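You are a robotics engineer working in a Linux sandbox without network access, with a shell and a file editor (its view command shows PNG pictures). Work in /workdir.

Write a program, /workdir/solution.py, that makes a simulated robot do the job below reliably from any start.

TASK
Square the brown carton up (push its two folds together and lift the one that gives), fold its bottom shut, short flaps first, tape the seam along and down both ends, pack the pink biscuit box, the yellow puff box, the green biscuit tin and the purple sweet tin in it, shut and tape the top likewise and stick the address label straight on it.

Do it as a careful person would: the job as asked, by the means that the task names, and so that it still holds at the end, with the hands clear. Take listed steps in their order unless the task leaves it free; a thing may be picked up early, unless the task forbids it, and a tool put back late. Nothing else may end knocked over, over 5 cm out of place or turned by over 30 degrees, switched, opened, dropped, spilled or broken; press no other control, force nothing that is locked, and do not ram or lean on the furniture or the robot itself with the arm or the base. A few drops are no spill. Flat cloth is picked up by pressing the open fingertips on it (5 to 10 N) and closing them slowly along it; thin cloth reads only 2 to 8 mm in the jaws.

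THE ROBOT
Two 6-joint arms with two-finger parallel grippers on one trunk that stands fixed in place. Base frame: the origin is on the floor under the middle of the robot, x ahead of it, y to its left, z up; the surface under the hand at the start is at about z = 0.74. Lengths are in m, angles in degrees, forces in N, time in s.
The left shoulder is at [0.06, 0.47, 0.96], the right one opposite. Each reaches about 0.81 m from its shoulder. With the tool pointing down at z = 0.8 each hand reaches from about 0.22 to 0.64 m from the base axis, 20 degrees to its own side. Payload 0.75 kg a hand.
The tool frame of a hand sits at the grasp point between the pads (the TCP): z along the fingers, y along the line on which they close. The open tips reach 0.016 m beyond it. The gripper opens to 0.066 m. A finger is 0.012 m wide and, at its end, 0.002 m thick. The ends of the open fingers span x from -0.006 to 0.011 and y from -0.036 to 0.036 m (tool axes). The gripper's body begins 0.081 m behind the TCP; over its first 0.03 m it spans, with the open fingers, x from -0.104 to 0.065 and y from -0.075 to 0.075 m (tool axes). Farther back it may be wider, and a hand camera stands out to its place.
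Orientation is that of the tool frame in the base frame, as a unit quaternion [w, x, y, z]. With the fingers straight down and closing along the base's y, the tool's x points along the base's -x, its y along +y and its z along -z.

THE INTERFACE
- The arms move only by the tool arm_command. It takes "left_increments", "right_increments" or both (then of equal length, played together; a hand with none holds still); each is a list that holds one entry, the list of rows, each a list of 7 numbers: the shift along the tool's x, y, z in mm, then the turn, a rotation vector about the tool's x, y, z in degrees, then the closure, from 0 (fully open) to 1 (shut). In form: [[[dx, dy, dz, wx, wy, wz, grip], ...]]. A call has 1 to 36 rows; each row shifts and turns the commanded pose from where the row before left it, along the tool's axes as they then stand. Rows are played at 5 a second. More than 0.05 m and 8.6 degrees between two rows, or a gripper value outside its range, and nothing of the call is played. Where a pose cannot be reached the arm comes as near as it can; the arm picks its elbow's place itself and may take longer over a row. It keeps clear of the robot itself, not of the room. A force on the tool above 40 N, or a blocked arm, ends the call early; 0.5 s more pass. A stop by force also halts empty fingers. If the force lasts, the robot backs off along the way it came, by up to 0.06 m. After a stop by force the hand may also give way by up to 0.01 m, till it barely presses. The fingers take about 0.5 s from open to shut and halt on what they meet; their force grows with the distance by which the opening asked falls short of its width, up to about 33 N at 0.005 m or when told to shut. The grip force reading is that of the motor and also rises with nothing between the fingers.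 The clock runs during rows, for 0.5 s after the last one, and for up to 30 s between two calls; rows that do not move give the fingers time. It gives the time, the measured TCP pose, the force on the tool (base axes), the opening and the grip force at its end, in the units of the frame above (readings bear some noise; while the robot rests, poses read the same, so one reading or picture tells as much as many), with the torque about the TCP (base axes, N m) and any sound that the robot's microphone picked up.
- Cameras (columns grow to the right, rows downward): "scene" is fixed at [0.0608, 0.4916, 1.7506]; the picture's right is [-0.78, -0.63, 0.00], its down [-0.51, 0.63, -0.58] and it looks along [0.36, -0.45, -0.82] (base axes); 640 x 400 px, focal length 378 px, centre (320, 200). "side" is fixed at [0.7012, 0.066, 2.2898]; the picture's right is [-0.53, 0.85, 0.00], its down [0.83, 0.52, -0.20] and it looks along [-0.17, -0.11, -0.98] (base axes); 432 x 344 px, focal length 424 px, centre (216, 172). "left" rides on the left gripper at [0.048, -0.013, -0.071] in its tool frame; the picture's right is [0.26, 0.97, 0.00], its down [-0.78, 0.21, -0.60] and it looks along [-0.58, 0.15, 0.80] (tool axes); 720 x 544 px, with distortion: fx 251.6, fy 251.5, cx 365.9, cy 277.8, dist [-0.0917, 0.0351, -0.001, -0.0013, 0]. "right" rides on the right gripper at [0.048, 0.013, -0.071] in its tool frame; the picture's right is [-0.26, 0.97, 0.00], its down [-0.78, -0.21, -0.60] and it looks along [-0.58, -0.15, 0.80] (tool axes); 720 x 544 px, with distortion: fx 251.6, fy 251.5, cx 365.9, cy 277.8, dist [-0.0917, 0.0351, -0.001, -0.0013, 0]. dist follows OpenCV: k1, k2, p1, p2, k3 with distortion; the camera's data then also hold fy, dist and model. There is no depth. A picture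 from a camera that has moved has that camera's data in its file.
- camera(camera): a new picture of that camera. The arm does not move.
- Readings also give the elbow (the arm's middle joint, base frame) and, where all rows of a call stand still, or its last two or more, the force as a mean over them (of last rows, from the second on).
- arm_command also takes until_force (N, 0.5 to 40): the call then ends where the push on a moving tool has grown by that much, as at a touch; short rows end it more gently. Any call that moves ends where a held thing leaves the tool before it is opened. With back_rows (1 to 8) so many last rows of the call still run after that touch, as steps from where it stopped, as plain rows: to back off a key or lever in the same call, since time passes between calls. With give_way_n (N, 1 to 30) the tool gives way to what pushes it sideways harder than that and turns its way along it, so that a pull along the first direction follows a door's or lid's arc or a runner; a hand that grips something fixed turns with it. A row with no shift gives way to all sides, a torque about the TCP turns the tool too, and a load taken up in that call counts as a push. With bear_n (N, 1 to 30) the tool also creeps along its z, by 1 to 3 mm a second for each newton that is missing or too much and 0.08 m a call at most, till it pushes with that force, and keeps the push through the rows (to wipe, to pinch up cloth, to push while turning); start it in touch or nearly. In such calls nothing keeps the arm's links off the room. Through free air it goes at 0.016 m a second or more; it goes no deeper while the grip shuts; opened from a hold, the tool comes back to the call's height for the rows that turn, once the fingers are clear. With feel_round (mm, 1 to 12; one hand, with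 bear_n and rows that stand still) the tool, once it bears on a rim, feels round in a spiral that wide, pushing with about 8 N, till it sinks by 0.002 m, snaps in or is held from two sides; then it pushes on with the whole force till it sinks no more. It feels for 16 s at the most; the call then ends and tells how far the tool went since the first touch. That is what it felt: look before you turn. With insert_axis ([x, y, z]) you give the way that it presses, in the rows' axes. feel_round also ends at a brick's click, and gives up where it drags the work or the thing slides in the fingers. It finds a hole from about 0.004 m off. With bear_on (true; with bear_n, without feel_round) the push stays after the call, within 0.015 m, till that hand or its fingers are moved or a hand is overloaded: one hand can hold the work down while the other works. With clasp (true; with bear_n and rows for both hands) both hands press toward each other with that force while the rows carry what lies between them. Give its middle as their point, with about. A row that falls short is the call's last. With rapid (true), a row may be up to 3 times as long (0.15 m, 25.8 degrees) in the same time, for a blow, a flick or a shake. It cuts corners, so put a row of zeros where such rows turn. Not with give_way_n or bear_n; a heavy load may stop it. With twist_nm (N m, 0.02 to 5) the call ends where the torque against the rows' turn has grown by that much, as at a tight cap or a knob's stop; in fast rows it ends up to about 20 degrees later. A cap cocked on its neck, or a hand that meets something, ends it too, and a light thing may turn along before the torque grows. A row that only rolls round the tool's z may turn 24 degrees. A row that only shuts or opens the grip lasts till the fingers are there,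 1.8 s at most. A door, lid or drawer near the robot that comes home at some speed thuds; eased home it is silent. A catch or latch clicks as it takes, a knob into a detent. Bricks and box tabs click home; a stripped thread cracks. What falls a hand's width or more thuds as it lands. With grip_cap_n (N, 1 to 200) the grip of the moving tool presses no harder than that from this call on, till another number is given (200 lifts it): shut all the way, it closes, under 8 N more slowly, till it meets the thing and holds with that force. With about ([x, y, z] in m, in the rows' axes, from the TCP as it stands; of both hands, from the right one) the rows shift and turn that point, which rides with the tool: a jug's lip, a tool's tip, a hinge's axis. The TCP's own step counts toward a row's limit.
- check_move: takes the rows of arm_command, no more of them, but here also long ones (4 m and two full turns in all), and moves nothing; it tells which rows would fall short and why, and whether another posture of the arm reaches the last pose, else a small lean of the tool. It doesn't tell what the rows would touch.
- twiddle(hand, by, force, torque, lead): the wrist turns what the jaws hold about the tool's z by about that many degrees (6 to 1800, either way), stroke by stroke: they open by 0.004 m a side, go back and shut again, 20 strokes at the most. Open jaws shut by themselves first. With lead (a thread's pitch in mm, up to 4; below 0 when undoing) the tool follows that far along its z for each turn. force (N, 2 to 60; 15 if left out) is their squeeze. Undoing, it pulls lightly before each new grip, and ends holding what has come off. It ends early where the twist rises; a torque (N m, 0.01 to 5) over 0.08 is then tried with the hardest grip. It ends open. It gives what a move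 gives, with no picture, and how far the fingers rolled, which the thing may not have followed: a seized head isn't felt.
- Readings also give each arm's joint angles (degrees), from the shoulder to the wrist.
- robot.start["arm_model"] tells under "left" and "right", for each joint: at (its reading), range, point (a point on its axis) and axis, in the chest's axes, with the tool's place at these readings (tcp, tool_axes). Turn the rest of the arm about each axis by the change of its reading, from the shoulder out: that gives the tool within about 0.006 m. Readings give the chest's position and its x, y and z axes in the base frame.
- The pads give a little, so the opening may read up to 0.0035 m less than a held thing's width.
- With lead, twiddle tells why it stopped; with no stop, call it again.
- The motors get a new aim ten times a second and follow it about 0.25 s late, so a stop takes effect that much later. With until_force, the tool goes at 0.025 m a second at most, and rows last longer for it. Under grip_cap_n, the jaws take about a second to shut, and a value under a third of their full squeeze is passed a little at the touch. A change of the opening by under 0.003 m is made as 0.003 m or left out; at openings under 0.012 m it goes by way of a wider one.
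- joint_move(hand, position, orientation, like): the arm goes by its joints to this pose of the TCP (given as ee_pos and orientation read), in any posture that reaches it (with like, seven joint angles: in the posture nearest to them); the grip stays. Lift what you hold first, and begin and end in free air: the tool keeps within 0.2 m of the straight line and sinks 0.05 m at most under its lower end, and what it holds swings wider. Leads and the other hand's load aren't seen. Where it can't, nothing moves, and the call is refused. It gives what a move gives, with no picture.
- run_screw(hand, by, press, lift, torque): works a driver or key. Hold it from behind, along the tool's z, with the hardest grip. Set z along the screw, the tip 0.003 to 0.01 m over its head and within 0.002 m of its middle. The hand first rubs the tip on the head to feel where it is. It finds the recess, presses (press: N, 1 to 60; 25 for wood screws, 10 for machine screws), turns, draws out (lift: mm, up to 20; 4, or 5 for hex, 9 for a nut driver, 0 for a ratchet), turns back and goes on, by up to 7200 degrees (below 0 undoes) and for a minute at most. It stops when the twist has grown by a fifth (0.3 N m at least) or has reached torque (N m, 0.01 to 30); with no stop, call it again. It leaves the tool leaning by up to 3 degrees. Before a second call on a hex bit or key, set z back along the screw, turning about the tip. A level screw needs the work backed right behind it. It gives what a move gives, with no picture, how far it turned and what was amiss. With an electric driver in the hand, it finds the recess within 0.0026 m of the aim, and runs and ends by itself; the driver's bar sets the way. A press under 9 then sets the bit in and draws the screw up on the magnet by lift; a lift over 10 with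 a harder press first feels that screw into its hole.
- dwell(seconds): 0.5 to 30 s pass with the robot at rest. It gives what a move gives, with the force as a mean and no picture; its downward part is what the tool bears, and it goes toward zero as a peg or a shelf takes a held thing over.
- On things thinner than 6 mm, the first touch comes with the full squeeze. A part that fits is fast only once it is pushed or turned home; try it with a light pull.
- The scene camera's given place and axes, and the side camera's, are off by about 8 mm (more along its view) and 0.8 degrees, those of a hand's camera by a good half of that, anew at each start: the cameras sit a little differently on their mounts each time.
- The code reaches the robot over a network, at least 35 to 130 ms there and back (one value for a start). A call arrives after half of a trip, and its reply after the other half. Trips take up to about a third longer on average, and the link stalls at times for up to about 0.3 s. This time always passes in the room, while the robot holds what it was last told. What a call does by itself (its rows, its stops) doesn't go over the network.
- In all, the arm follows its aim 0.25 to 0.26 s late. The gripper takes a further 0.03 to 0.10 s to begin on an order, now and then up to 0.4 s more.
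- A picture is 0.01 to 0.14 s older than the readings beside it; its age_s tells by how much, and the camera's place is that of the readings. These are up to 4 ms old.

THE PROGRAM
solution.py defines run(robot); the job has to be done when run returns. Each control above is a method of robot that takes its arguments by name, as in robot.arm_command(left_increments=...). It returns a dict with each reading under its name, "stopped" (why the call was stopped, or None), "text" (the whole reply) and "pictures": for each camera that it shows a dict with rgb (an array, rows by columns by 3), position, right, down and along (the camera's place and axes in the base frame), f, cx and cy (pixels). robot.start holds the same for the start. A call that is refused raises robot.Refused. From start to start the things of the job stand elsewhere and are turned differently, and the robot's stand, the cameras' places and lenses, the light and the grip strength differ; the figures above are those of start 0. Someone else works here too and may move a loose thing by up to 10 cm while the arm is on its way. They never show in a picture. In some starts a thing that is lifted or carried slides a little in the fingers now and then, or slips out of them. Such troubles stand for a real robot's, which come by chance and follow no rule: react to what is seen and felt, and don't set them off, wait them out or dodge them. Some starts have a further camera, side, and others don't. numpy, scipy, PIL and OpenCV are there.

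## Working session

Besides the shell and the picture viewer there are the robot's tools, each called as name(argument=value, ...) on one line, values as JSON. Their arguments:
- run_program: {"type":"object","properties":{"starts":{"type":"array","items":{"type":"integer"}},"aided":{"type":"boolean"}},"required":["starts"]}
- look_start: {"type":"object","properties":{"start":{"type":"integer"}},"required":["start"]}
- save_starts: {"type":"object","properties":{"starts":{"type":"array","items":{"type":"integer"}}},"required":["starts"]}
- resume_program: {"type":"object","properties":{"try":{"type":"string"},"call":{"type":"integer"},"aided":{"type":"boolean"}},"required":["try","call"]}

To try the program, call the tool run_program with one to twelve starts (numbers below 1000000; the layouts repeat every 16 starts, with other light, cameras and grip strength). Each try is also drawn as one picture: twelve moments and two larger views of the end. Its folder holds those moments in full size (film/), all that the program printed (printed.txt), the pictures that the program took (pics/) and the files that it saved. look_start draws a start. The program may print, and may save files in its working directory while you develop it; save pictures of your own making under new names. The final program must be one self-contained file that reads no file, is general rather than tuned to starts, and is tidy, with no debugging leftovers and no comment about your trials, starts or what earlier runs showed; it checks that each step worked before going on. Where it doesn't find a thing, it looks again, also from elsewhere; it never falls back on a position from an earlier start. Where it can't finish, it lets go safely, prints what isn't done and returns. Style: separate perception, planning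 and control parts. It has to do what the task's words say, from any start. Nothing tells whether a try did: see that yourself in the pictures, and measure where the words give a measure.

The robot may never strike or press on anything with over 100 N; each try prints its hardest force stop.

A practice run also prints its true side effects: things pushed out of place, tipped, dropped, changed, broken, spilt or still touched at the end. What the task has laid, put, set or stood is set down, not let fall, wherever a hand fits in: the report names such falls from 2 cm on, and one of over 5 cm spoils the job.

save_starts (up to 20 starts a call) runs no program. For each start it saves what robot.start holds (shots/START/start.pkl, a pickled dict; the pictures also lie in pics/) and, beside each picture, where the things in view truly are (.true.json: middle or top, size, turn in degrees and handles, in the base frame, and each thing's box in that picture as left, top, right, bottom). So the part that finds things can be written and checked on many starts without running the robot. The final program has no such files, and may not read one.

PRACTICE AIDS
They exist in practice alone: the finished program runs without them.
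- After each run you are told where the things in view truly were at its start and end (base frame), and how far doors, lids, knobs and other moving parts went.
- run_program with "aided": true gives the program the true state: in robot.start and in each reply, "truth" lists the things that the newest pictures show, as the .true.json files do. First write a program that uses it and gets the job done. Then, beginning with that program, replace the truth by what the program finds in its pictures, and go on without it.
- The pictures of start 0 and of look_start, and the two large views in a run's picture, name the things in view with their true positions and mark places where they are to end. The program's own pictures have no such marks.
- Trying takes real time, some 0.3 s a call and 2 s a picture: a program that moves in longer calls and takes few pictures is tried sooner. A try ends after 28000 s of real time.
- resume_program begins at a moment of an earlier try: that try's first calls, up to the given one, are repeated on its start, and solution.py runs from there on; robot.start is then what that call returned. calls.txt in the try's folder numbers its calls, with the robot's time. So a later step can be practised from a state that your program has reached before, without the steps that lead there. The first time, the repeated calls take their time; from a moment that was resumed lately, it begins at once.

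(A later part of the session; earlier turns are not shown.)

resume_program(try="078_start2", call=110, aided=true)

```text
start 2: the program ran to its end; ended at 224 s after 65 calls; force stops 1, the hardest at 43 N; side effects: none; picture: runs/084_start2/film.png
truly, at the start (base frame, m): brown carton middle [0.45, 0.045, 0.742], turned -90.0 degrees; pink biscuit box middle [0.372, 0.39, 0.766], turned -90.0 degrees; brown carton inside top [0.407, 0.045, 0.818], turned -90.0 degrees; yellow puff box middle [0.468, 0.39, 0.766], turned -90.0 degrees; green biscuit tin middle [0.372, 0.282, 0.766], turned -90.0 degrees; purple sweet tin middle [0.468, 0.282, 0.766], turned -90.0 degrees; address label middle [0.654, -0.345, 0.815], turned -90.0 degrees; order board middle [0.42, 0.345, 0.744], turned -90.0 degrees; brown carton back bottom flap middle [0.363, -0.105, 0.751], turned to 0.0 degrees (shut 90.0, open 0.0); brown carton front bottom flap middle [0.363, 0.045, 0.742], turned to 0.0 degrees (shut 90.0, open 0.0); brown carton left bottom flap middle [0.367, 0.08, 0.748], turned to 0.0 degrees (shut 90.0, open 0.0); brown carton right bottom flap middle [0.367, -0.14, 0.744], turned to -0.0 degrees (shut 90.0, open 0.0); brown carton back wall middle [0.45, -0.105, 0.751], turned to 178.0 degrees (shut 90.0, open 0.0); brown carton left wall middle [0.45, 0.08, 0.748], turned to 2.0 degrees (shut 90.0, open 0.0); brown carton right wall middle [0.45, -0.14, 0.744], turned to 2.0 degrees (shut 90.0, open 0.0); brown carton back top flap middle [0.536, -0.105, 0.751], turned to 0.0 degrees (shut 90.0, open 0.0)
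truly, at the end (base frame, m): pink biscuit box middle [0.372, 0.39, 0.766], turned -90.0 degrees; brown carton inside top [0.395, -0.033, 0.818], turned -82.0 degrees; yellow puff box middle [0.468, 0.39, 0.766], turned -90.0 degrees; green biscuit tin middle [0.372, 0.282, 0.766], turned -90.0 degrees; purple sweet tin middle [0.468, 0.282, 0.766], turned -90.0 degrees; address label middle [0.654, -0.345, 0.815], turned -90.0 degrees; blue tape gun middle [0.459, -0.366, 0.789], turned -2.0 degrees; brown carton left wall middle [0.431, 0.008, 0.748], turned to 2.0 degrees (shut 90.0, open 0.0); brown carton right wall middle [0.463, -0.21, 0.744], turned to 2.0 degrees (shut 90.0, open 0.0); brown carton right top flap middle [0.545, -0.198, 0.744], turned to -0.0 degrees (shut 90.0, open 0.0); brown carton left bottom flap middle [0.35, -0.004, 0.748], turned to 0.0 degrees (shut 90.0, open 0.0); brown carton left top flap middle [0.513, 0.02, 0.748], turned to 0.0 degrees (shut 90.0, open 0.0); brown carton back wall middle [0.458, -0.175, 0.751], turned to 178.0 degrees (shut 90.0, open 0.0); brown carton right bottom flap middle [0.382, -0.222, 0.744], turned to -0.0 degrees (shut 90.0, open 0.0); brown carton back top flap middle [0.543, -0.163, 0.751], turned to 0.0 degrees (shut 90.0, open 0.0); brown carton front bottom flap middle [0.351, -0.039, 0.742], turned to 0.0 degrees (shut 90.0, open 0.0)
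truly, parts that move: brown carton back bottom flap turns from 90 (shut) to 0 (open) degrees: 0 at the start, 0 to 0 on the way, 0 at the end; brown carton front bottom flap turns from 90 (shut) to 0 (open) degrees: 0 at the start, 0 to 0 on the way, 0 at the end; brown carton left bottom flap turns from 90 (shut) to 0 (open) degrees: 0 at the start, 0 to 0 on the way, 0 at the end; brown carton right bottom flap turns from 90 (shut) to 0 (open) degrees: -0 at the start, -0 to -0 on the way, -0 at the end; brown carton back wall turns from 90 (shut) to 0 (open) degrees: 178 at the start, 178 to 178 on the way, 178 at the end; brown carton left wall turns from 90 (shut) to 0 (open) degrees: 2 at the start, 2 to 2.1 on the way, 2 at the end; brown carton right wall turns from 90 (shut) to 0 (open) degrees: 2 at the start, 2 to 2 on the way, 2 at the end; brown carton back top flap turns from 90 (shut) to 0 (open) degrees: 0 at the start, 0 to 0 on the way, 0 at the end
EXC
```

```bash
cd /workdir/dev; ./lg
```

```text
084_start2/
 carton [113, 114] ('lying', [0.447, -0.033], [0, 88, 0, 0, 0, 0]) (313, 1, 100) 0.1s | mid [ 0.45 -0.03 0.746] yaw 0.0 tilt 0 lw=2 
L20 Rthin30 h 0.6 z0 0.7684 [-15, (7, 2.0, 0.744, 0.6), (10, 2.0, 0.744, 1.4), (13, 2.0, 0.744, 1.3), (16, 2.0, 0.744, 0.4)] [-0.027 -0.028 0.049]
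L20 R25+2.5 h 0.4 z0 0.7623 [-15, (7, 2.0, 0.744, 0.6), (10, 2.0, 0.744, -0.5), (13, 2.0, 0.744, 0.9), (16, 2.0, 0.744, 1.0)] [-0.024 -0.013 0.043]
L20 R0 h 3.5 z0 0.756 [0, (7, 2.0, 0.76, -5.2), (10, 2.0, 0.761, -8.2), (13, 2.0, 0.761, -12.0), (16, 2.0, 0.761, -13.8)] [ 0.006 -0.08 0.018]
 ! 175 224.3 stopped in row 4 (right hand): the force on the tool passed its limit at 43 N (the readings are from after the stop)
Traceback (most recent call last):
 File "solution.py", line 1870, in run
 if EXPERIMENT: EXPERIMENT(JOB)
 ~~~~~~~~~~^^^^^
 File "solution.py", line 1898, in EXPERIMENT
 b.approach(0.12,{'left':closure(wl),'right':closure(wr)},left=[base@shifted(Lp,(0,0.012,u)) for u in (0.09,0.006)],right=[base@shifted(Rp,(0,-0.012,u)) for u in (0.09,0.006)])
 ~~~~~~~~~~^^^^^^^^^^^^^^^^^^^^^^^^^^^^^^^^^^^^^^^^^^^^^^^^^^^^^^^^^^^^^^^^^^^^^^^^^^^^^^^^^^^^^^^^^^^^^^^^^^^^^^^^^^^^^^^^^^^^^^^^^^^^^^^^^^^^^^^^^^^^^^^^^^^^^^^^^^^^^^^^^^^^^
 File "solution.py", line 1177, in approach
 self.move(speed, **{hand: way[1] for hand, way in ways.items()})
 ~~~~~~~~~^^^^^^^^^^^^^^^^^^^^^^^^^^^^^^^^^^^^^^^^^^^^^^^^^^^^^^^
 File "solution.py", line 1151, in move
 self.play(paths, grips)
 ~~~~~~~~~^^^^^^^^^^^^^^
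 File "solution.py", line 1085, in play
 raise Trouble(stopped)
<run_path>.Trouble: stopped in row 4 (right hand): the force on the tool passed its limit at 43 N (the readings are from after the stop)

end 175 224.3 mid [ 0.454 -0.065 0.746] yaw 0.0 tilt 0 lw=2 
```

```bash
cd /workdir/dev; ls -la; wc -l *.py; cat mk; cat lg
```

```text
total 8340
drwxr-xr-x 2 agent agent    4096 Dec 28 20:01 .
drwxr-xr-x 9 agent agent    4096 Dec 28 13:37 ..
-rw-r--r-- 1 agent agent    5702 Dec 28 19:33 a_geom.py
-rw-r--r-- 1 agent agent   20738 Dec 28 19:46 b_vision.py
-rw-r--r-- 1 agent agent   12826 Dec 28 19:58 b_zplan.py
-rw-r--r-- 1 agent agent    2592 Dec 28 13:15 base0.py
-rw-r--r-- 1 agent agent   13035 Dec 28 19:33 c_control.py
-rw-r--r-- 1 agent agent 3544281 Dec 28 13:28 cal.pkl
-rw-r--r-- 1 agent agent    1424 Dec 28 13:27 cal0.py
-rw-r--r-- 1 agent agent    3922 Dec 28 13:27 cal1.py
-rw-r--r-- 1 agent agent    2294 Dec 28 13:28 cal2.py
-rw-r--r-- 1 agent agent    1985 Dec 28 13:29 cal3.py
-rw-r--r-- 1 agent agent 4704518 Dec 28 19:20 cals.pkl
-rw-r--r-- 1 agent agent   30688 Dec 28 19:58 d_job.py
-rw-r--r-- 1 agent agent    1308 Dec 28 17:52 dry.py
-rw-r--r-- 1 agent agent    4447 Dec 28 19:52 dry2.py
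-rw-r--r-- 1 agent agent    4854 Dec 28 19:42 dv.py
-rw-r--r-- 1 agent agent     795 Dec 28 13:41 e1.py
-rw-r--r-- 1 agent agent    3551 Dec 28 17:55 e10.py
-rw-r--r-- 1 agent agent    3375 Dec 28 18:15 e11.py
-rw-r--r-- 1 agent agent    1332 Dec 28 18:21 e12.py
-rw-r--r-- 1 agent agent    1867 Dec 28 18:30 e13.py
-rw-r--r-- 1 agent agent    2274 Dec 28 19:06 e14.py
-rw-r--r-- 1 agent agent    1409 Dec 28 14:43 e2.py
-rw-r--r-- 1 agent agent     914 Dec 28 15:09 e3.py
-rw-r--r-- 1 agent agent    2604 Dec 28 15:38 e4.py
-rw-r--r-- 1 agent agent    1331 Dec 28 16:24 e5.py
-rw-r--r-- 1 agent agent    2487 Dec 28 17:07 e6.py
-rw-r--r-- 1 agent agent     865 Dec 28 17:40 e7.py
-rw-r--r-- 1 agent agent    2024 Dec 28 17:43 e8.py
-rw-r--r-- 1 agent agent    2862 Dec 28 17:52 e9.py
-rw-r--r-- 1 agent agent     906 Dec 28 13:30 fr.py
-rw-r--r-- 1 agent agent    1028 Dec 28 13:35 fr2.py
-rw-r--r-- 1 agent agent     583 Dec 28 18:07 gs.txt
-rw-r--r-- 1 agent agent    7710 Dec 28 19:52 harness.py
-rwxr-xr-x 1 agent agent     186 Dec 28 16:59 last
-rwxr-xr-x 1 agent agent     298 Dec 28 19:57 lg
-rwxr-xr-x 1 agent agent     427 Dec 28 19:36 mk
-rw-r--r-- 1 agent agent    1248 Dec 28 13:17 mont.py
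-rw-r--r-- 1 agent agent      92 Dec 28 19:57 mv.py
-rw-r--r-- 1 agent agent    3689 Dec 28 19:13 old_d_task.txt
-rw-r--r-- 1 agent agent    5259 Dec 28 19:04 old_harness.txt
-rw-r--r-- 1 agent agent     545 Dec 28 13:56 stiff.py
-rw-r--r-- 1 agent agent      92 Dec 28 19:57 t.py
-rw-r--r-- 1 agent agent    1572 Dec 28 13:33 t1.py
-rw-r--r-- 1 agent agent     303 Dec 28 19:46 t2.py
-rw-r--r-- 1 agent agent     545 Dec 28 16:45 t3.py
-rw-r--r-- 1 agent agent    2631 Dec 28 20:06 x1.py
-rw-r--r-- 1 agent agent     577 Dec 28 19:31 z_run.py
   192 a_geom.py
   432 b_vision.py
   289 b_zplan.py
    52 base0.py
   285 c_control.py
    25 cal0.py
    66 cal1.py
    41 cal2.py
    34 cal3.py
   547 d_job.py
    21 dry.py
    57 dry2.py
    66 dv.py
    14 e1.py
    43 e10.py
    44 e11.py
    17 e12.py
    22 e13.py
    24 e14.py
    21 e2.py
    15 e3.py
    29 e4.py
    13 e5.py
    27 e6.py
    10 e7.py
    19 e8.py
    33 e9.py
    19 fr.py
    17 fr2.py
   122 harness.py
    21 mont.py
     2 mv.py
    11 stiff.py
     2 t.py
    28 t1.py
     4 t2.py
     9 t3.py
    26 x1.py
    18 z_run.py
  2717 total
#!/bin/bash
# ./mk 'python lines' : dev build ; ./mk final : final build
cd /workdir/dev
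if [ "$1" = final ]; then cat a_geom.py b_vision.py b_zplan.py c_control.py d_job.py z_run.py > ../solution.py
else cat a_geom.py b_vision.py b_zplan.py c_control.py d_job.py z_run.py harness.py > ../solution.py; if [ -f "$1" ]; then cat $1 >> ../solution.py; else echo "$1" >> ../solution.py; fi; fi
python3 -m py_compile ../solution.py
#!/bin/bash
# compact log of newest run (or given pattern)
cd /workdir/runs; d=$(ls -d ${1:-[0-9]}*/|sort|tail -1); echo $d
sed -E 's/ (bbf|btf|fbf|ftf|lbf|ltf|rbf|rtf)[=~]-?[01]\b//g; s/ (bw|rw)[=~][0-9]+//g; s/; the commanded pose is now.*//; s/array//g; s/ +/ /g' $d/log.txt | cut -c1-${W:-230}
```

```bash
cd /workdir/dev; cat d_job.py | head -520
```

```text
# ======================================================================
# The job
# ======================================================================

CALIBRATION_POSTURES = {
    "left": [(51, 18, 100, 58, 60, 28), (56, 36, 79, 50, 43, 38), (50, 44, 59, 43, 90, 53),
             (54, 30, 77, 10, 99, -20), (58, 45, 48, -39, 99, -61), (47, 34, 71, -32, 67, -86),
             (45, 27, 87, -29, 30, -117), (53, 50, 51, -9, 34, -160), (67, 29, 94, -55, 67, -29),
             (40, 46, 55, -164, -39, 21), (50, 44, 59, -137, -90, -127), (57, 52, 49, 138, -58, 46),
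             (53, 40, 74, 144, -23, 55), (61, 31, 78, 129, -70, 90), (51, 42, 55, 154, -95, 117),
             (41, 48, 60, 42, 33, 164)],
    "right": [(38, 14, 107, 40, 76, -4), (44, 46, 63, 35, 104, 2), (66, 25, 94, -41, 88, -25),
              (52, 49, 51, -38, 92, -84), (64, 48, 58, -45, 48, -155), (36, 35, 74, -14, 35, -150),
              (43, 18, 102, -59, 30, -84), (51, 34, 82, -124, -47, -102), (57, 40, 60, -153, -90, -110),
              (37, 35, 76, -164, -24, 6), (66, 31, 85, 159, -21, -6), (50, 43, 55, 148, -49, 30),
              (42, 39, 65, 161, -93, 102), (62, 20, 101, 124, -66, 119), (55, 28, 97, 65, 35, 36),
              (54, 38, 75, 11, 29, 164)]}
SURVEY = ((0.43, 0.37, 0, 5), (0.5, 0.33, -40, 25), (0.34, 0.38, -60, 15), (0.45, 0.52, 20, 5), (0.6, 0.4, 0, 25))
TAPING_PLACE = flat_pose(0.42, -0.025, 42)
BOTH_OPEN = dict.fromkeys(SIDE, OPEN)
BOTH_POINTED = dict.fromkeys(SIDE, closure(0.002))


def require(condition, otherwise):
    if not condition:
        raise Trouble(otherwise)


def is_near(A, B, distance, degrees=180):
    D = inv(A) @ B
    return np.linalg.norm(D[:2, 3]) < distance and abs(heading(D[:3, 0])) <= degrees


def both(pose_of):
    return {hand: pose_of(hand) for hand in SIDE}


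class Job:
    """The steps of the job. Each looks first, and raises Trouble unless it sees or feels that it has worked."""

    def __init__(self, robot):
        self.body = Body(robot)
        self.left, self.right = self.body.arms.values()
        self.carton = None
        self.things = {}

    def steps(self):
        def shutting(side):
            return [(f"fold the short flaps of the {side}", self.fold_short_flaps),
                    (f"fold the long flaps of the {side}", self.fold_long_flaps), (f"tape the {side}", self.tape_seam)]

        return [("find the carton", self.calibrate), ("find the other things", self.survey),
                ("square the carton up", self.square_up), ("stand it bottom up", self.stand_up), *shutting("bottom"),
                ("set the carton straight", self.set_straight), ("turn it over", self.turn_over),
                ("open its flaps wide", self.spread_flaps),
                *((f"pack the {name}", partial(self.pack, name)) for name in BOXES + TINS),
                *shutting("top"), ("stick the label on", self.stick_label), ("take the hands away", self.park)]

    # ---- looking

    def calibrate(self):
        body, views = self.body, []
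        for hand in SIDE:
            body.place(hand, forward(hand, PARK))
        for hand, postures in CALIBRATION_POSTURES.items():
            for posture in postures:
                body.swing(**{hand: [np.array(posture, float)]})
                views += body.views(hand)
            body.swing(**{hand: [PARK]})
        carton = calibrate(views)
        require(carton, "the flat carton is not seen, or it was moved meanwhile")
        for arm in body.arms.values():
            arm.aim, arm.synced = arm.joints, False
        self.expect(carton)

    def survey(self):
        for hand, names in (("left", BOXES + TINS), ("right", (GUN, LABEL))):
            for x, y, azimuth, tilt in SURVEY:
                missing = [name for name in names if name not in self.things]
                if missing:
                    view = self.look(hand, (x, y * SIDE[hand], TABLE + 0.04), azimuth * SIDE[hand], tilt, 0.33)
                    found = {name: find_thing(view, name) for name in missing}
                    self.things.update({name: place for name, place in found.items() if place is not None})
        missing = [name for name in (*BOXES, *TINS, GUN, LABEL) if name not in self.things]
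        require(not missing, "not seen: " + ", ".join(missing))
        self.body.obstacles["leaflet"] = Obstacle(self.things[LABEL], [(0.11, -0.4, -0.1), (0.4, 0.25, 0.2)])

    def look(self, hand, target, azimuth, tilt, distance):
        self.body.travel({hand: OPEN}, **{hand: [viewpoint(hand, np.array(target), azimuth, tilt, distance)]})
        return self.body.views(hand)[0]

    def see_thing(self, name):
        hand = "left" if name in BOXES + TINS else "right"
        for azimuth, tilt, distance in ((0, 5, 0.25), (40, 15, 0.33), (-40, 15, 0.33)):
            place = find_thing(self.look(hand, self.things[name][:3, 3], azimuth, tilt, distance), name)
            if place is not None:
                self.things[name] = place
                return place
        raise Trouble(f"the {name} is not seen")

    def expect(self, carton):
        frame = flat_pose(carton.x, carton.y, carton.yaw)
        self.body.obstacles["carton"] = Obstacle(frame, at(inv(frame), np.vstack(carton.solids())))
        self.carton = carton
        return carton

    def see_carton(self, *others, spread=(3, 8, 8, 8, 8), hands=tuple(SIDE)):
        """Measure the carton, which is as expected or like one of the others."""
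        target = self.carton.middle[:3, 3]
        for azimuth, tilt, distance in ((50, 30, 0.33), (25, 20, 0.38), (80, 35, 0.38)):
            self.body.travel(dict.fromkeys(hands, OPEN),
                             **{hand: [viewpoint(hand, target, -SIDE[hand] * azimuth, tilt, distance)] for hand in hands})
            carton = find_carton(self.body.views(*hands), [self.carton, *others], np.array(spread, float))
            if carton:
                return self.expect(carton)
        raise Trouble("the carton is not seen as it should be")

    def push_both(self, frame, left, right):
        self.body.press(left=frame[:3, :3] @ left, right=frame[:3, :3] @ right)

    # ---- squaring up

    def square_up(self):
        hands = [shifted(at_low_fold(), 0.016 * Y), shifted(against_rising_fold(2), -0.016 * Y)]
        place = roomiest([flat_pose(0.45, y, 0) for y in (0.03, 0.02, 0.04, 0.01, 0.05, 0.06)], hands, self.things)
        for _ in range(7):
            others = [Carton.lying_on(self.carton.base, shear) for shear in (FLAT, 65, 35)]
            carton = self.see_carton(*others, spread=(15, 0, 0, 0, 0))
            if abs(carton.shear) < 18:
                return
            if carton.shear < 79:
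                self.raise_walls()
            elif is_near(carton.base, place, 0.014, 4):
                self.pop_open()
            else:
                self.drag_flat(place)
        raise Trouble("the carton does not stay open")

    def drag_flat(self, place):
        body, base = self.body, self.carton.base

        def tips(hand, frame, up):
            return within_reach(hand, raised(frame @ on_flat_carton(hand), up))

        way = [blend(base, place, t) for t in (0.25, 0.5, 0.75, 1)]
        body.approach(0.12, BOTH_OPEN, **both(lambda h: [tips(h, base, 0.1), tips(h, base, 0.008), tips(h, place, 0)]))
        sunk = body.feel_down(*SIDE)
        body.press(left=-6 * Z, right=-6 * Z)
        body.move(0.06, **both(lambda h: [tips(h, frame, 0.008 - sunk[h]) for frame in way]))
        lag = np.mean([(arm.goal - arm.pose)[:3, 3] for arm in body.arms.values()], axis=0) * (1, 1, 0)
        body.move(0.03, **both(lambda h: shifted(body.arms[h].goal, lag)))
        body.press(left=0, right=0)
        body.move(0.04, **both(lambda h: tips(h, place, 0.012)))
        body.move(0.15, **both(lambda h: tips(h, place, 0.1)))
        self.expect(Carton.lying_on(place, FLAT))

    def bend(self, base, level, right_pose, angles, push, tilt=None):
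        """Lead the right fold up through some angles, while the left hand, leaning by tilt, backs the low one."""
        self.push_both(base, (0, -push[0], -1), (0, push[0], -push[1]))
        right = [within_reach("right", raised(base @ right_pose(a), level)) for a in np.linspace(*angles, 6)[1:]]
        left = {"left": raised(base @ at_low_fold(tilt, 0.003 * (tilt > 30)), level)} if tilt else {}
        self.body.move(0.05, right=right, **left)

    def reach_folds(self, right, opening):
        """Come down beside both folds. Returns how much higher than expected the left hand finds the table."""
        base = self.carton.base
        self.body.approach(0.12, {"left": OPEN, "right": closure(opening)},
                           left=[base @ shifted(at_low_fold(), (0, 0.016, up)) for up in (0.11, 0.007)],
                           right=[base @ shifted(right, (0, -0.016, up)) for up in (0.11, 0.007)])
        return 0.007 - self.body.feel_down("left")["left"]

    def pop_open(self):
        """Push the folds together and lift the right one, till the creases keep the walls a little apart."""
        body, base = self.body, self.carton.base
        aside = flat_pose(0.45, min(base[1, 3], -0.04), 0)
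        level = self.reach_folds(against_rising_fold(2), FULL_OPENING)
        body.feel_down("right")
        self.push_both(base, (0, -4, -1), (0, 4, -1))
        body.move(0.025, left=raised(base @ at_low_fold(), level),
                  right=shifted(self.right.pose, 0.016 * base[:3, 1]))
        for frame, angles, push, tilt in (
                (base, (2, 12), (5, 0), 25), (base, (12, 13), (10, 1), 25), (base, (13, 20), (13, 1), 25),
                (base, (20, 50), (8, 2), 25), (aside, (50, 50), (6, 2), 28), (aside, (50, 55), (6, 2), 53),
                (aside, (55, 85), (5, 3), 53), (aside, (85, 55), (3, 1), 53), (aside, (55, 50), (3, 1), 28),
                (base, (50, 50), (3, 1), 25), (base, (50, 22), (0, 0), 25)):
            self.bend(frame, level, against_rising_fold, angles, push, tilt)
        body.press(left=0, right=0)
        body.move(0.08, **both(lambda h: [shifted(body.arms[h].goal, (0, 0.015 * SIDE[h], up)) for up in (0.004, 0.1)]))
        self.expect(Carton.lying_on(base, 68))

    def raise_walls(self):
        """Bend the walls well past square, so that they spring back to about square."""
        body, base, angle = self.body, self.carton.base, 90 - self.carton.shear
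        aside, half_up = flat_pose(0.45, min(base[1, 3], -0.04), 0), max(angle, 50)
        level = self.reach_folds(round_rising_fold(angle, 0.008), 0.04)
        body.move(0.025, left=raised(base @ at_low_fold(), level), right=raised(base @ round_rising_fold(angle, 0.008), level))
        for frame, angles, push, tilt in (
                (base, (angle, half_up), (4, 2), 25), (aside, (half_up, half_up), (4, 2), 28),
                (aside, (half_up, half_up), (4, 2), 53), (aside, (half_up, 75), (4, 4), 53), (aside, (75, 93), (4, 8), 53)):
            self.bend(frame, level, round_rising_fold, angles, push, tilt)
        body.press(left=0, right=(0, 3, -12))
        body.move(0.05, left=shifted(self.left.goal, (0, 0.012, 0.015)), right=self.right.goal)
        body.move(0.15, left=[shifted(self.left.goal, d) for d in ((0, 0.01, 0.07), (0, 0.13, 0.13))])
        for start, push in ((93, (2, 9)), (107, (1, 6)), (121, (0, 4))):
            self.bend(aside, level - 0.002, round_rising_fold, (start, start + 14), push)
        body.press(left=0, right=0)
        body.move(0.04, right=[shifted(self.right.goal, (0, -back, up)) for back, up in ((0.015, 0.03), (0.04, 0.05), (0.07, 0.075))])
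        body.move(0.15, right=shifted(self.right.goal, (0, -0.05, 0.04)))
        self.expect(Carton.lying_on(aside, 9))

    def stand_up(self):
        """Take the carton by its short bottom flaps and stand it on the open top ones."""
        body, carton = self.body, self.carton
        if carton.stance != "lying":
            carton = self.see_carton(Carton.lying_on(flat_pose(0.45, -0.02, 0), 9), spread=(8, 0, 0, 0, 0))
        if carton.stance == "lying":
            standing = Carton.standing("bottom up", flat_pose(0.37, -0.015, 0), (0, 0, 0, 0))
            way = [blend(carton.middle, standing.middle, a / 90) for a in range(0, 91, 10)]
            for frame, a in zip(way, range(0, 91, 10)):
                frame[2, 3] = TABLE + 0.012 + (HALF_HEIGHT + FLAP) * sind(a) + (HALF_WIDTH + CARD) * cosd(a)
            pinch = both(lambda h: carton.rim @ pinching_short_flap(h, carton.shear))
            carry = both(lambda h: [frame @ pose(HALF_HEIGHT * Z) @ pinching_short_flap(h, 2) for frame in way + [standing.middle]])
            back = pose(-0.075 * Z)
            body.approach(0.12, BOTH_OPEN, **both(lambda h: [shifted(pinch[h] @ back, (0, 0.03 * SIDE[h], 0.09)), pinch[h] @ back, *carry[h]]))
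            body.move(0.08, **pinch)
            body.hold(4, left=SHUT, right=SHUT)
            require(all(0.0012 < arm.width < 0.006 for arm in body.arms.values()), "the flaps are not in the fingers")
            self.expect(standing)
            body.move(0.1, **carry)
            body.hold(3, left=closure(0.03), right=closure(0.03))
            body.move(0.1, **both(lambda h: pose(carry[h][-1][:3, 3] + (-0.01, 0, 0.085), tool(0, -10))))
            self.see_carton()

    # ---- shutting

    def fold_short_flaps(self):
        """Fold the short flaps in, crease them against their walls, and by that grip set the carton aslant."""
        body, rim = self.body, self.see_carton().rim

        def pushing(hand, angle, radius=0.047, off=CARD):
            return within_reach(hand, rim @ over_short_wall(hand, *on_flap(angle, radius, off)))

        body.approach(0.1, BOTH_OPEN, **both(lambda h: [pushing(h, 0, 0.11, 0.035), pushing(h, 0, 0.055, 0.02), pushing(h, 80)]))
        for start, inward, down in ((0, 3, 0), (40, 1, 2)):
            self.push_both(rim, (0, -inward, -down), (0, inward, -down))
            body.move(0.05, **both(lambda h: [pushing(h, start + step) for step in range(0, 41, 10)]))
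        body.press(left=-3 * Z, right=-3 * Z)
        body.move(0.05, **both(lambda h: [rim @ over_short_wall(h, 0.045, -0.01), rim @ over_short_wall(h, 0.04, -0.03)]))
        body.press(left=0, right=0)
        shutting = [closure(opening) for opening in (0.05, 0.036, 0.024, 0.016, 0.011, 0.011)]
        body.hold(6, cap=200, left=shutting, right=shutting)

        aslant = self.expect(Carton.standing(self.carton.stance, TAPING_PLACE, (*self.carton.flaps[:2], 95, 95))).rim
        lift = 0.012 if self.carton.stance == "bottom up" else 0.002
        way = [raised(blend(rim, aslant, t), lift) for t in np.linspace(0, 1, 6)] + [aslant]
        body.move(0.07, **both(lambda h: [frame @ over_short_wall(h, 0.04, -0.03) for frame in way]))
        body.hold(4, left=OPEN, right=OPEN)
        body.move(0.1, **both(lambda h: [within_reach(h, aslant @ over_short_wall(h, *place), 0.585)
                                         for place in ((0.05, 0.01), (0.03, 0.11))]))
        near, far = self.carton.flaps[:2]
        carton = self.see_carton(*(self.carton.with_flaps(near, far, *short) for short in ((10, 95), (95, 10))))
        require(min(carton.flaps[2:]) > 60, "a short flap stands open")

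    def fold_long_flaps(self):
        body, rim = self.body, self.carton.rim
        off = 0.022 + FLAP * sind(max(0, -min(self.carton.flaps[:2])))
        body.approach(0.1, BOTH_POINTED, **both(lambda h: [
            within_reach(h, rim @ on_long_flap(h, *place)) for place in ((0, 0.105, off), (0, 0.048, off), (0,), (95,))]))
        for start, end, inward, down in ((0, 0, 4, 0), (0, 40, 6, 2), (40, 70, 3, 6), (70, 95, 0, 9)):
            self.push_both(rim, (-inward, 0, -down), (inward, 0, -down))
            body.move(0.05, **both(lambda h: [rim @ on_long_flap(h, a) for a in np.linspace(start, end, 5)]))
        body.press(left=0, right=0)
        body.move(0.1, **both(lambda h: [rim @ on_long_flap(h, 60), rim @ on_long_flap(h, 30),
                                         rim @ shifted(on_long_flap(h, 25), (0, 0.05 * SIDE[h], 0.06))]))
        self.expect(self.carton.with_flaps(45, 45, 95, 95))
        carton = self.see_carton(*(self.carton.with_flaps(*long, 95, 95) for long in ((0, 45), (45, 0))), spread=(3, 12, 12, 0, 0))
        require(min(carton.flaps[:2]) > 18, "a long flap stands open")

    def tape_seam(self):
        body, shut = self.body, (90, 90, 95, 95)
        rim = self.see_carton(self.carton.with_flaps(45, 45, 95, 95), spread=(3, 12, 12, 0, 0)).rim
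        body.approach(0.1, {"left": OPEN}, left=[rim @ astride_seam(up) for up in (0.09, 0.03, 0)])
        body.press(left=-12 * Z)
        body.move(0.05, left=rim @ astride_seam(0))
        require((self.left.pose - self.left.goal)[2, 3] < 0.014, "the long flaps do not go down")
        self.expect(self.carton.with_flaps(*shut))
        rim = self.see_carton(spread=(2, 0, 0, 0, 0), hands=["right"]).rim
        self.take_gun()
        self.run_tape(rim)
        self.put_gun_back()
        require(self.seam_is_taped(), "the tape does not cover the seam and both ends")

    def take_gun(self):
        body, right = self.body, self.right
        gun = self.see_thing(GUN)
        for _ in range(3):
            grasp, above = gun_grasp(gun, right.offsets)
            raising = gun_raising(shifted(gun, -0.05 * X))
            body.approach(0.1, {"right": closure(0.05)},
                          right=[above, blend(above, grasp, 0.45), grasp, *raising, raised(raising[-1], 0.15)])
            seen = find_thing(body.views("right")[0], GUN)
            if seen is None or is_near(seen, gun, 0.009, 4):
                break
            gun = self.things[GUN] = seen
            body.move(0.1, right=above)
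        body.move(0.06, right=grasp)
        body.hold(5, cap=200, right=SHUT)
        require(0.0195 < right.width < 0.0226, "the handle of the tape gun is not in the fingers")
        right.held = GUN_OUTLINE
        body.move(0.05, right=raising[0])
        right.load = (0.25, np.zeros(3))
        body.move(0.1, right=raising[1:])
        right.load = GUN_LOAD
        body.move(0.12, right=raised(raising[-1], 0.15))

    def put_gun_back(self):
        body, right = self.body, self.right
        aside = np.clip(self.things[GUN][1, 3] + 0.375, 0, 0.02)
        gun = self.things[GUN] = shifted(self.things[GUN], (-0.005, -aside, 0))
        grasp, above = gun_grasp(gun, right.offsets)
        lowering = gun_raising(shifted(gun, -0.045 * X))[::-1]
        body.approach(0.15, right=[raised(lowering[0], 0.17), raised(lowering[0], 0.01), *lowering, grasp])
        right.load = (0.25, np.zeros(3))
        body.move(0.1, right=lowering)
        body.move(0.05, right=grasp)
        right.held, right.load = NOTHING, NO_LOAD
        body.hold(6, right=[SHUT, SHUT, closure(0.05)])
        body.move(0.1, right=[grasp @ pose(-0.05 * Z), above])

    def run_tape(self, rim):
        """Roll the tape up the right end, along the seam and down the left end, and cut it by tipping the gun."""
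        body, right = self.body, self.right
        wall, top, sink = END_WALL + ROLLER_RADIUS, 0.0015 + ROLLER_RADIUS, 0.0

        def roll(speed, along, up, *way):
            body.press(right=rim[:3, :3] @ (0, along, up))
            body.move(speed, right=[rim @ with_roller(*place) for place in way])

        def along_seam(y, pitch, down=9):
            roll(0.04, 3, -down, (y, top + sink, pitch))
            return np.clip(at(inv(rim) @ right.pose, right.push_point)[2] - top, -0.012, 0.01)

        right.push_point = at(inv(GUN_GRASP), ROLLER[:3, 3])
        body.approach(0.12, right=[rim @ with_roller(*place) for place in (
            (-0.15, 0.06, -45), (-0.14, -0.038, -72), (-wall, 0, -65), (-0.05, top, -25), (0.06, top, -20), (wall, -0.036, 22))])
        body.press(left=-18 * Z)
        body.hold(2, left=OPEN)
        roll(0.04, 0, 0, (-wall - 0.008, -0.038, -72))
        roll(0.02, 7, 1, (-wall, -0.038, -72))
        roll(0.03, 7, 3, (-wall, -0.002, -65))
        roll(0.03, 3.5, 3, (-wall + 0.003, 0.010, -55), (-END_WALL - 0.002, top + 0.004, -45))
        roll(0.03, 2, -3, (-END_WALL + 0.008, top, -35))
        sink = along_seam(-0.095, -30)
        sink = along_seam(-0.05, -25)
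        body.press(left=0)
        body.move(0.08, {"left": closure(0.002)}, left=[rim @ astride_seam(0.025), rim @ beside_seam(0.03), rim @ beside_seam(0.008)])
        body.press(left=-15 * Z)
        body.move(0.04, left=rim @ beside_seam(0))
        for place in ((0.01, -25), (0.06, -20), (0.09, 0, 8), (0.108, 22, 7)):
            sink = along_seam(*place)
        roll(0.03, 2, -3, (wall + 0.01, top / 2 + sink, 22))
        roll(0.03, 0, 0, (wall + 0.006, sink / 2 - 0.003, 22))
        roll(0.03, -7, 0, (wall, sink / 2 - 0.003, 22))
        roll(0.03, -7, -1, (wall, sink / 2 - 0.034, 22))
        roll(0.02, -7, 0, (wall, sink / 2 - 0.034, 0))
        roll(0.04, 0, 0, (wall + 0.03, -0.034, 0))
        body.press(left=0)
        body.move(0.1, left=rim @ beside_seam(0.05))
        body.move(0.1, right=[rim @ with_roller(wall + 0.05, 0.03, -20), rim @ with_roller(0, 0.15, -20)])
        right.push_point = FINGERTIP

    def seam_is_taped(self):
        rim = self.carton.rim
        faces = {"top": (rim @ pose(0.0015 * Z), 0.104),
                 **both(lambda h: (rim @ pose((0, SIDE[h] * END_WALL, -0.016), rot_x(90)), 0.006))}
        seen = {name: [] for name in faces}
        for turn, tilt in ((0, 30), (25, 15)):
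            for hand, s in SIDE.items():
                view = self.look(hand, at(rim, (0, 0.08 * s, 0)), self.carton.yaw - s * (90 - turn) - 20 * (s < 0), tilt, 0.24)
                for name in ("top", hand):
                    seen[name].append(tape_cover(view, *faces[name]))
            if all(np.mean(np.fmax.reduce(covers) == 1) > 0.85 for covers in seen.values()):
                return True
        return False

    # ---- turning over

    def set_straight(self):
        """Drag the carton between the fingertips till its ends face the arms."""
        body = self.body
        places = [flat_pose(x, y, 0) for x in (0.38, 0.4) for y in (-0.02, -0.01, -0.03, 0, -0.04)]
        place = roomiest(places, [on_end_wall(hand, 0.083, 10, 90, 0, 0.01) for hand in SIDE], self.things)
        for _ in range(3):
            middle = self.see_carton(spread=(2, 0, 0, 0, 0)).middle
            if is_near(middle, place, 0.015, 5):
                return

            def tips(hand, frame, off=0.0, up=0.0):
                return within_reach(hand, frame @ on_end_wall(hand, up, 40, 90, -0.7 * heading(frame[:3, 0]), off), 0.583)

            body.approach(0.1, BOTH_POINTED, **both(lambda h: [tips(h, middle, 0.025, 0.1), tips(h, middle, 0.02)]))
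            body.move(0.04, **both(lambda h: tips(h, middle)))
            straight = self.expect(Carton.standing("bottom up", place, self.carton.flaps)).middle
            for frame in (blend(middle, straight, t) for t in np.linspace(0, 1, 5)):
                self.push_both(frame, -6 * Y, 6 * Y)
                body.move(0.08, **both(lambda h: tips(h, frame)))
            body.press(left=0, right=0)
            body.move(0.08, **both(lambda h: [tips(h, straight, 0.015), tips(h, straight, 0.025, 0.1)]))
        raise Trouble("the carton does not follow the fingers")

    def turn_over(self):
        """Hold the carton by its ends between the fingertips, and roll it over."""
        body = self.body
        if self.carton.stance == "bottom up":
            place = flat_pose(self.carton.x, self.carton.y, self.carton.yaw)

            def tips(*way):
                return both(lambda h: [place @ on_end_wall(h, up, rise, roll, 0, off) for up, rise, roll, off in way])

            rolling = [(0.19, 3, roll, 0) for roll in range(90, 271, 30)]
            body.approach(0.1, BOTH_POINTED, **tips((0.2, 25, 90, 0.02), (0.095, 12, 90, 0.011), *rolling, (0.083, 9, 270, 0)))
            body.move(0.04, **tips((0.095, 10, 90, 0)))
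            self.push_both(place, -7 * Y, 7 * Y)
            body.hold(2, **BOTH_POINTED)
            body.move(0.09, **tips(*rolling, (0.095, 9, 270, 0)))
            body.move(0.03, **tips((0.083, 10, 270, 0)))
            self.expect(Carton.standing("upright", place, (0, 0, 0, 0)))
            body.press(left=0, right=0)
            body.move(0.04, **tips((0.083, 10, 270, 0.008), (0.11, 10, 270, 0.016)))
            body.move(0.15, **tips((0.22, 5, 270, 0.04)))
        self.see_carton()

    def spread_flaps(self):
        """Bend the long flaps outward, so that a hand fits between them."""
        body, rim = self.body, self.carton.rim
        body.approach(0.1, BOTH_POINTED, **both(lambda h: [
            rim @ raised(inside_long_flap(h, -20), 0.06), rim @ inside_long_flap(h, -15), rim @ inside_long_flap(h, 80)]))
        for start, end, outward, down in ((-15, 20, 1, 0), (20, 50, 1, 1), (50, 80, 0, 2)):
            self.push_both(rim, (-outward, 0, -down), (outward, 0, -down))
            body.move(0.05, **both(lambda h: [rim @ inside_long_flap(h, a) for a in np.linspace(start, end, 4)]))
        body.press(left=0, right=0)
        body.move(0.1, **both(lambda h: [rim @ inside_long_flap(h, 50), rim @ inside_long_flap(h, 20),
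                                         rim @ shifted(inside_long_flap(h, 20), (0, 0.05 * SIDE[h], 0.1))]))
        self.expect(self.carton.with_flaps(-30, -30, 0, 0))
        carton = self.see_carton(self.carton.with_flaps(0, 0, 0, 0), spread=(3, 15, 15, 8, 8))
        require(max(carton.flaps[:2]) < -10, "a long flap is still in the way")

    # ---- packing and labelling

    def pack(self, name):
        body, left = self.body, self.left
        body.travel(right=PARK)
        hold, size = gripping_goods(name), (BOX_SIZE if name in BOXES else TIN_SIZE)

        def grasp_of(place):
            turn = wrap(heading(place[:3, 0]) + 70, 180) - 70 if name in BOXES else 0
            return flat_pose(*place[:2, 3], turn, place[2, 3]) @ hold

        grasp = grasp_of(self.see_thing(name))
        for _ in range(3):
            body.approach(0.15, {"left": OPEN}, left=[within_reach("left", raised(grasp, 0.13)), raised(grasp, 0.05), grasp])
            seen = find_thing(body.views("left")[0], name)
            if seen is None:
                break
            grasp, before, self.things[name] = grasp_of(seen), grasp, seen
            if is_near(grasp, before, 0.015, 10):
                break
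            body.move(0.15, left=within_reach("left", raised(before, 0.13)))
        body.move(0.06, left=[raised(grasp, 0.03), grasp])
        body.hold(6, cap=9, left=SHUT)
        require(abs(left.width - size[1] + 0.001) < 0.004, f"the {name} is not in the fingers")
        left.held = block(inv(hold), size, (0, 0, -size[2] / 2))
        body.move(0.15, left=within_reach("left", raised(grasp, 0.12)))

        rim, place = self.carton.rim, place_in_carton(name)
        way = [within_reach("left", rim @ shifted(place, (-inward * place[0, 3], 0, up)) @ hold, 0.585)
               for inward, up in ((1, 0.08 - place[2, 3] + size[2] + 0.02), (0.6, 0.1), (0.1, 0.02), (0, 0))]
        body.approach(0.1, left=way)
        require(left.width > size[1] - 0.006, f"the {name} has slipped out")
        body.move(0.08, left=way[2])
        body.move(0.04, left=way[3])
        require(left.width > size[1] - 0.006, f"the {name} has slipped out")
        left.held = NOTHING
        body.hold(3, left=closure(size[1] + 0.007))
        body.move(0.1, left=way[2::-1])

    def stick_label(self):
        body, right = self.body, self.right
        rim = self.see_carton(spread=(2, 0, 0, 0, 0)).rim
        label = self.see_thing(LABEL)
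        body.approach(0.08, {"right": closure(0.026)}, right=[
            label @ pinching_label(*place) for place in ((-0.09, 0.07), (-0.075, 0), (-0.045, 0), (-0.035, 0.15, 80))])
        body.move(0.04, right=label @ pinching_label(-0.045, 0))
        body.hold(4, cap=200, right=SHUT)
        body.move(0.03, right=[label @ pinching_label(-0.043, 0.02), label @ pinching_label(-0.038, 0.05)])
        body.move(0.05, right=[label @ pinching_label(-0.038, 0.1, 65), label @ pinching_label(-0.038, 0.15, 80)])

        laying = [rim @ laying_label(*place) for place in ((-0.04, 0.15), (-0.024, 0.075), (-0.024, 0.06), (-0.036, 0.035), (-0.042, 0.008))]
        body.approach(0.08, right=laying)
        body.move(0.04, right=laying[2:])
        body.approach(0.08, {"left": closure(0.04)}, left=[rim @ on_label(0.06, 0.07), rim @ on_label(0.045, 0.012)])
        self.dab(rim, 0.045, 0.01)
        body.move(0.03, right=[rim @ laying_label(-0.042, 0.011)] * 3, grips={"right": closure(0.012)})
        body.hold(3, right=closure(0.012))
        body.move(0.03, right=rim @ laying_label(-0.085, 0.016))
        body.move(0.1, right=rim @ touch((-0.08, -0.13, 0.08), tool(90, 45, 90), FINGERTIP))
        self.dab(rim, -0.02, -0.042)
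        body.press(left=0)
        body.move(0.1, left=rim @ on_label(0, 0.08))
        for azimuth, tilt in ((-50, 15), (-10, 25), (-90, 30)):
            view = self.look("left", at(rim, (-0.03, 0, 0)), azimuth, tilt, 0.24)
            stuck = find_shape(view, white, label_shape, rim[2, 3] + 0.002, 180)
            if stuck is not None and is_near(rim, stuck, 0.06):
                return require(abs(wrap(heading(stuck[:3, 0]) - self.carton.yaw - 90, 180)) < 10, "the label is askew")
        raise Trouble("the label is not seen on the carton")

    def dab(self, rim, *places):
        """Press the label on at some places along it, and stay on the last."""
```

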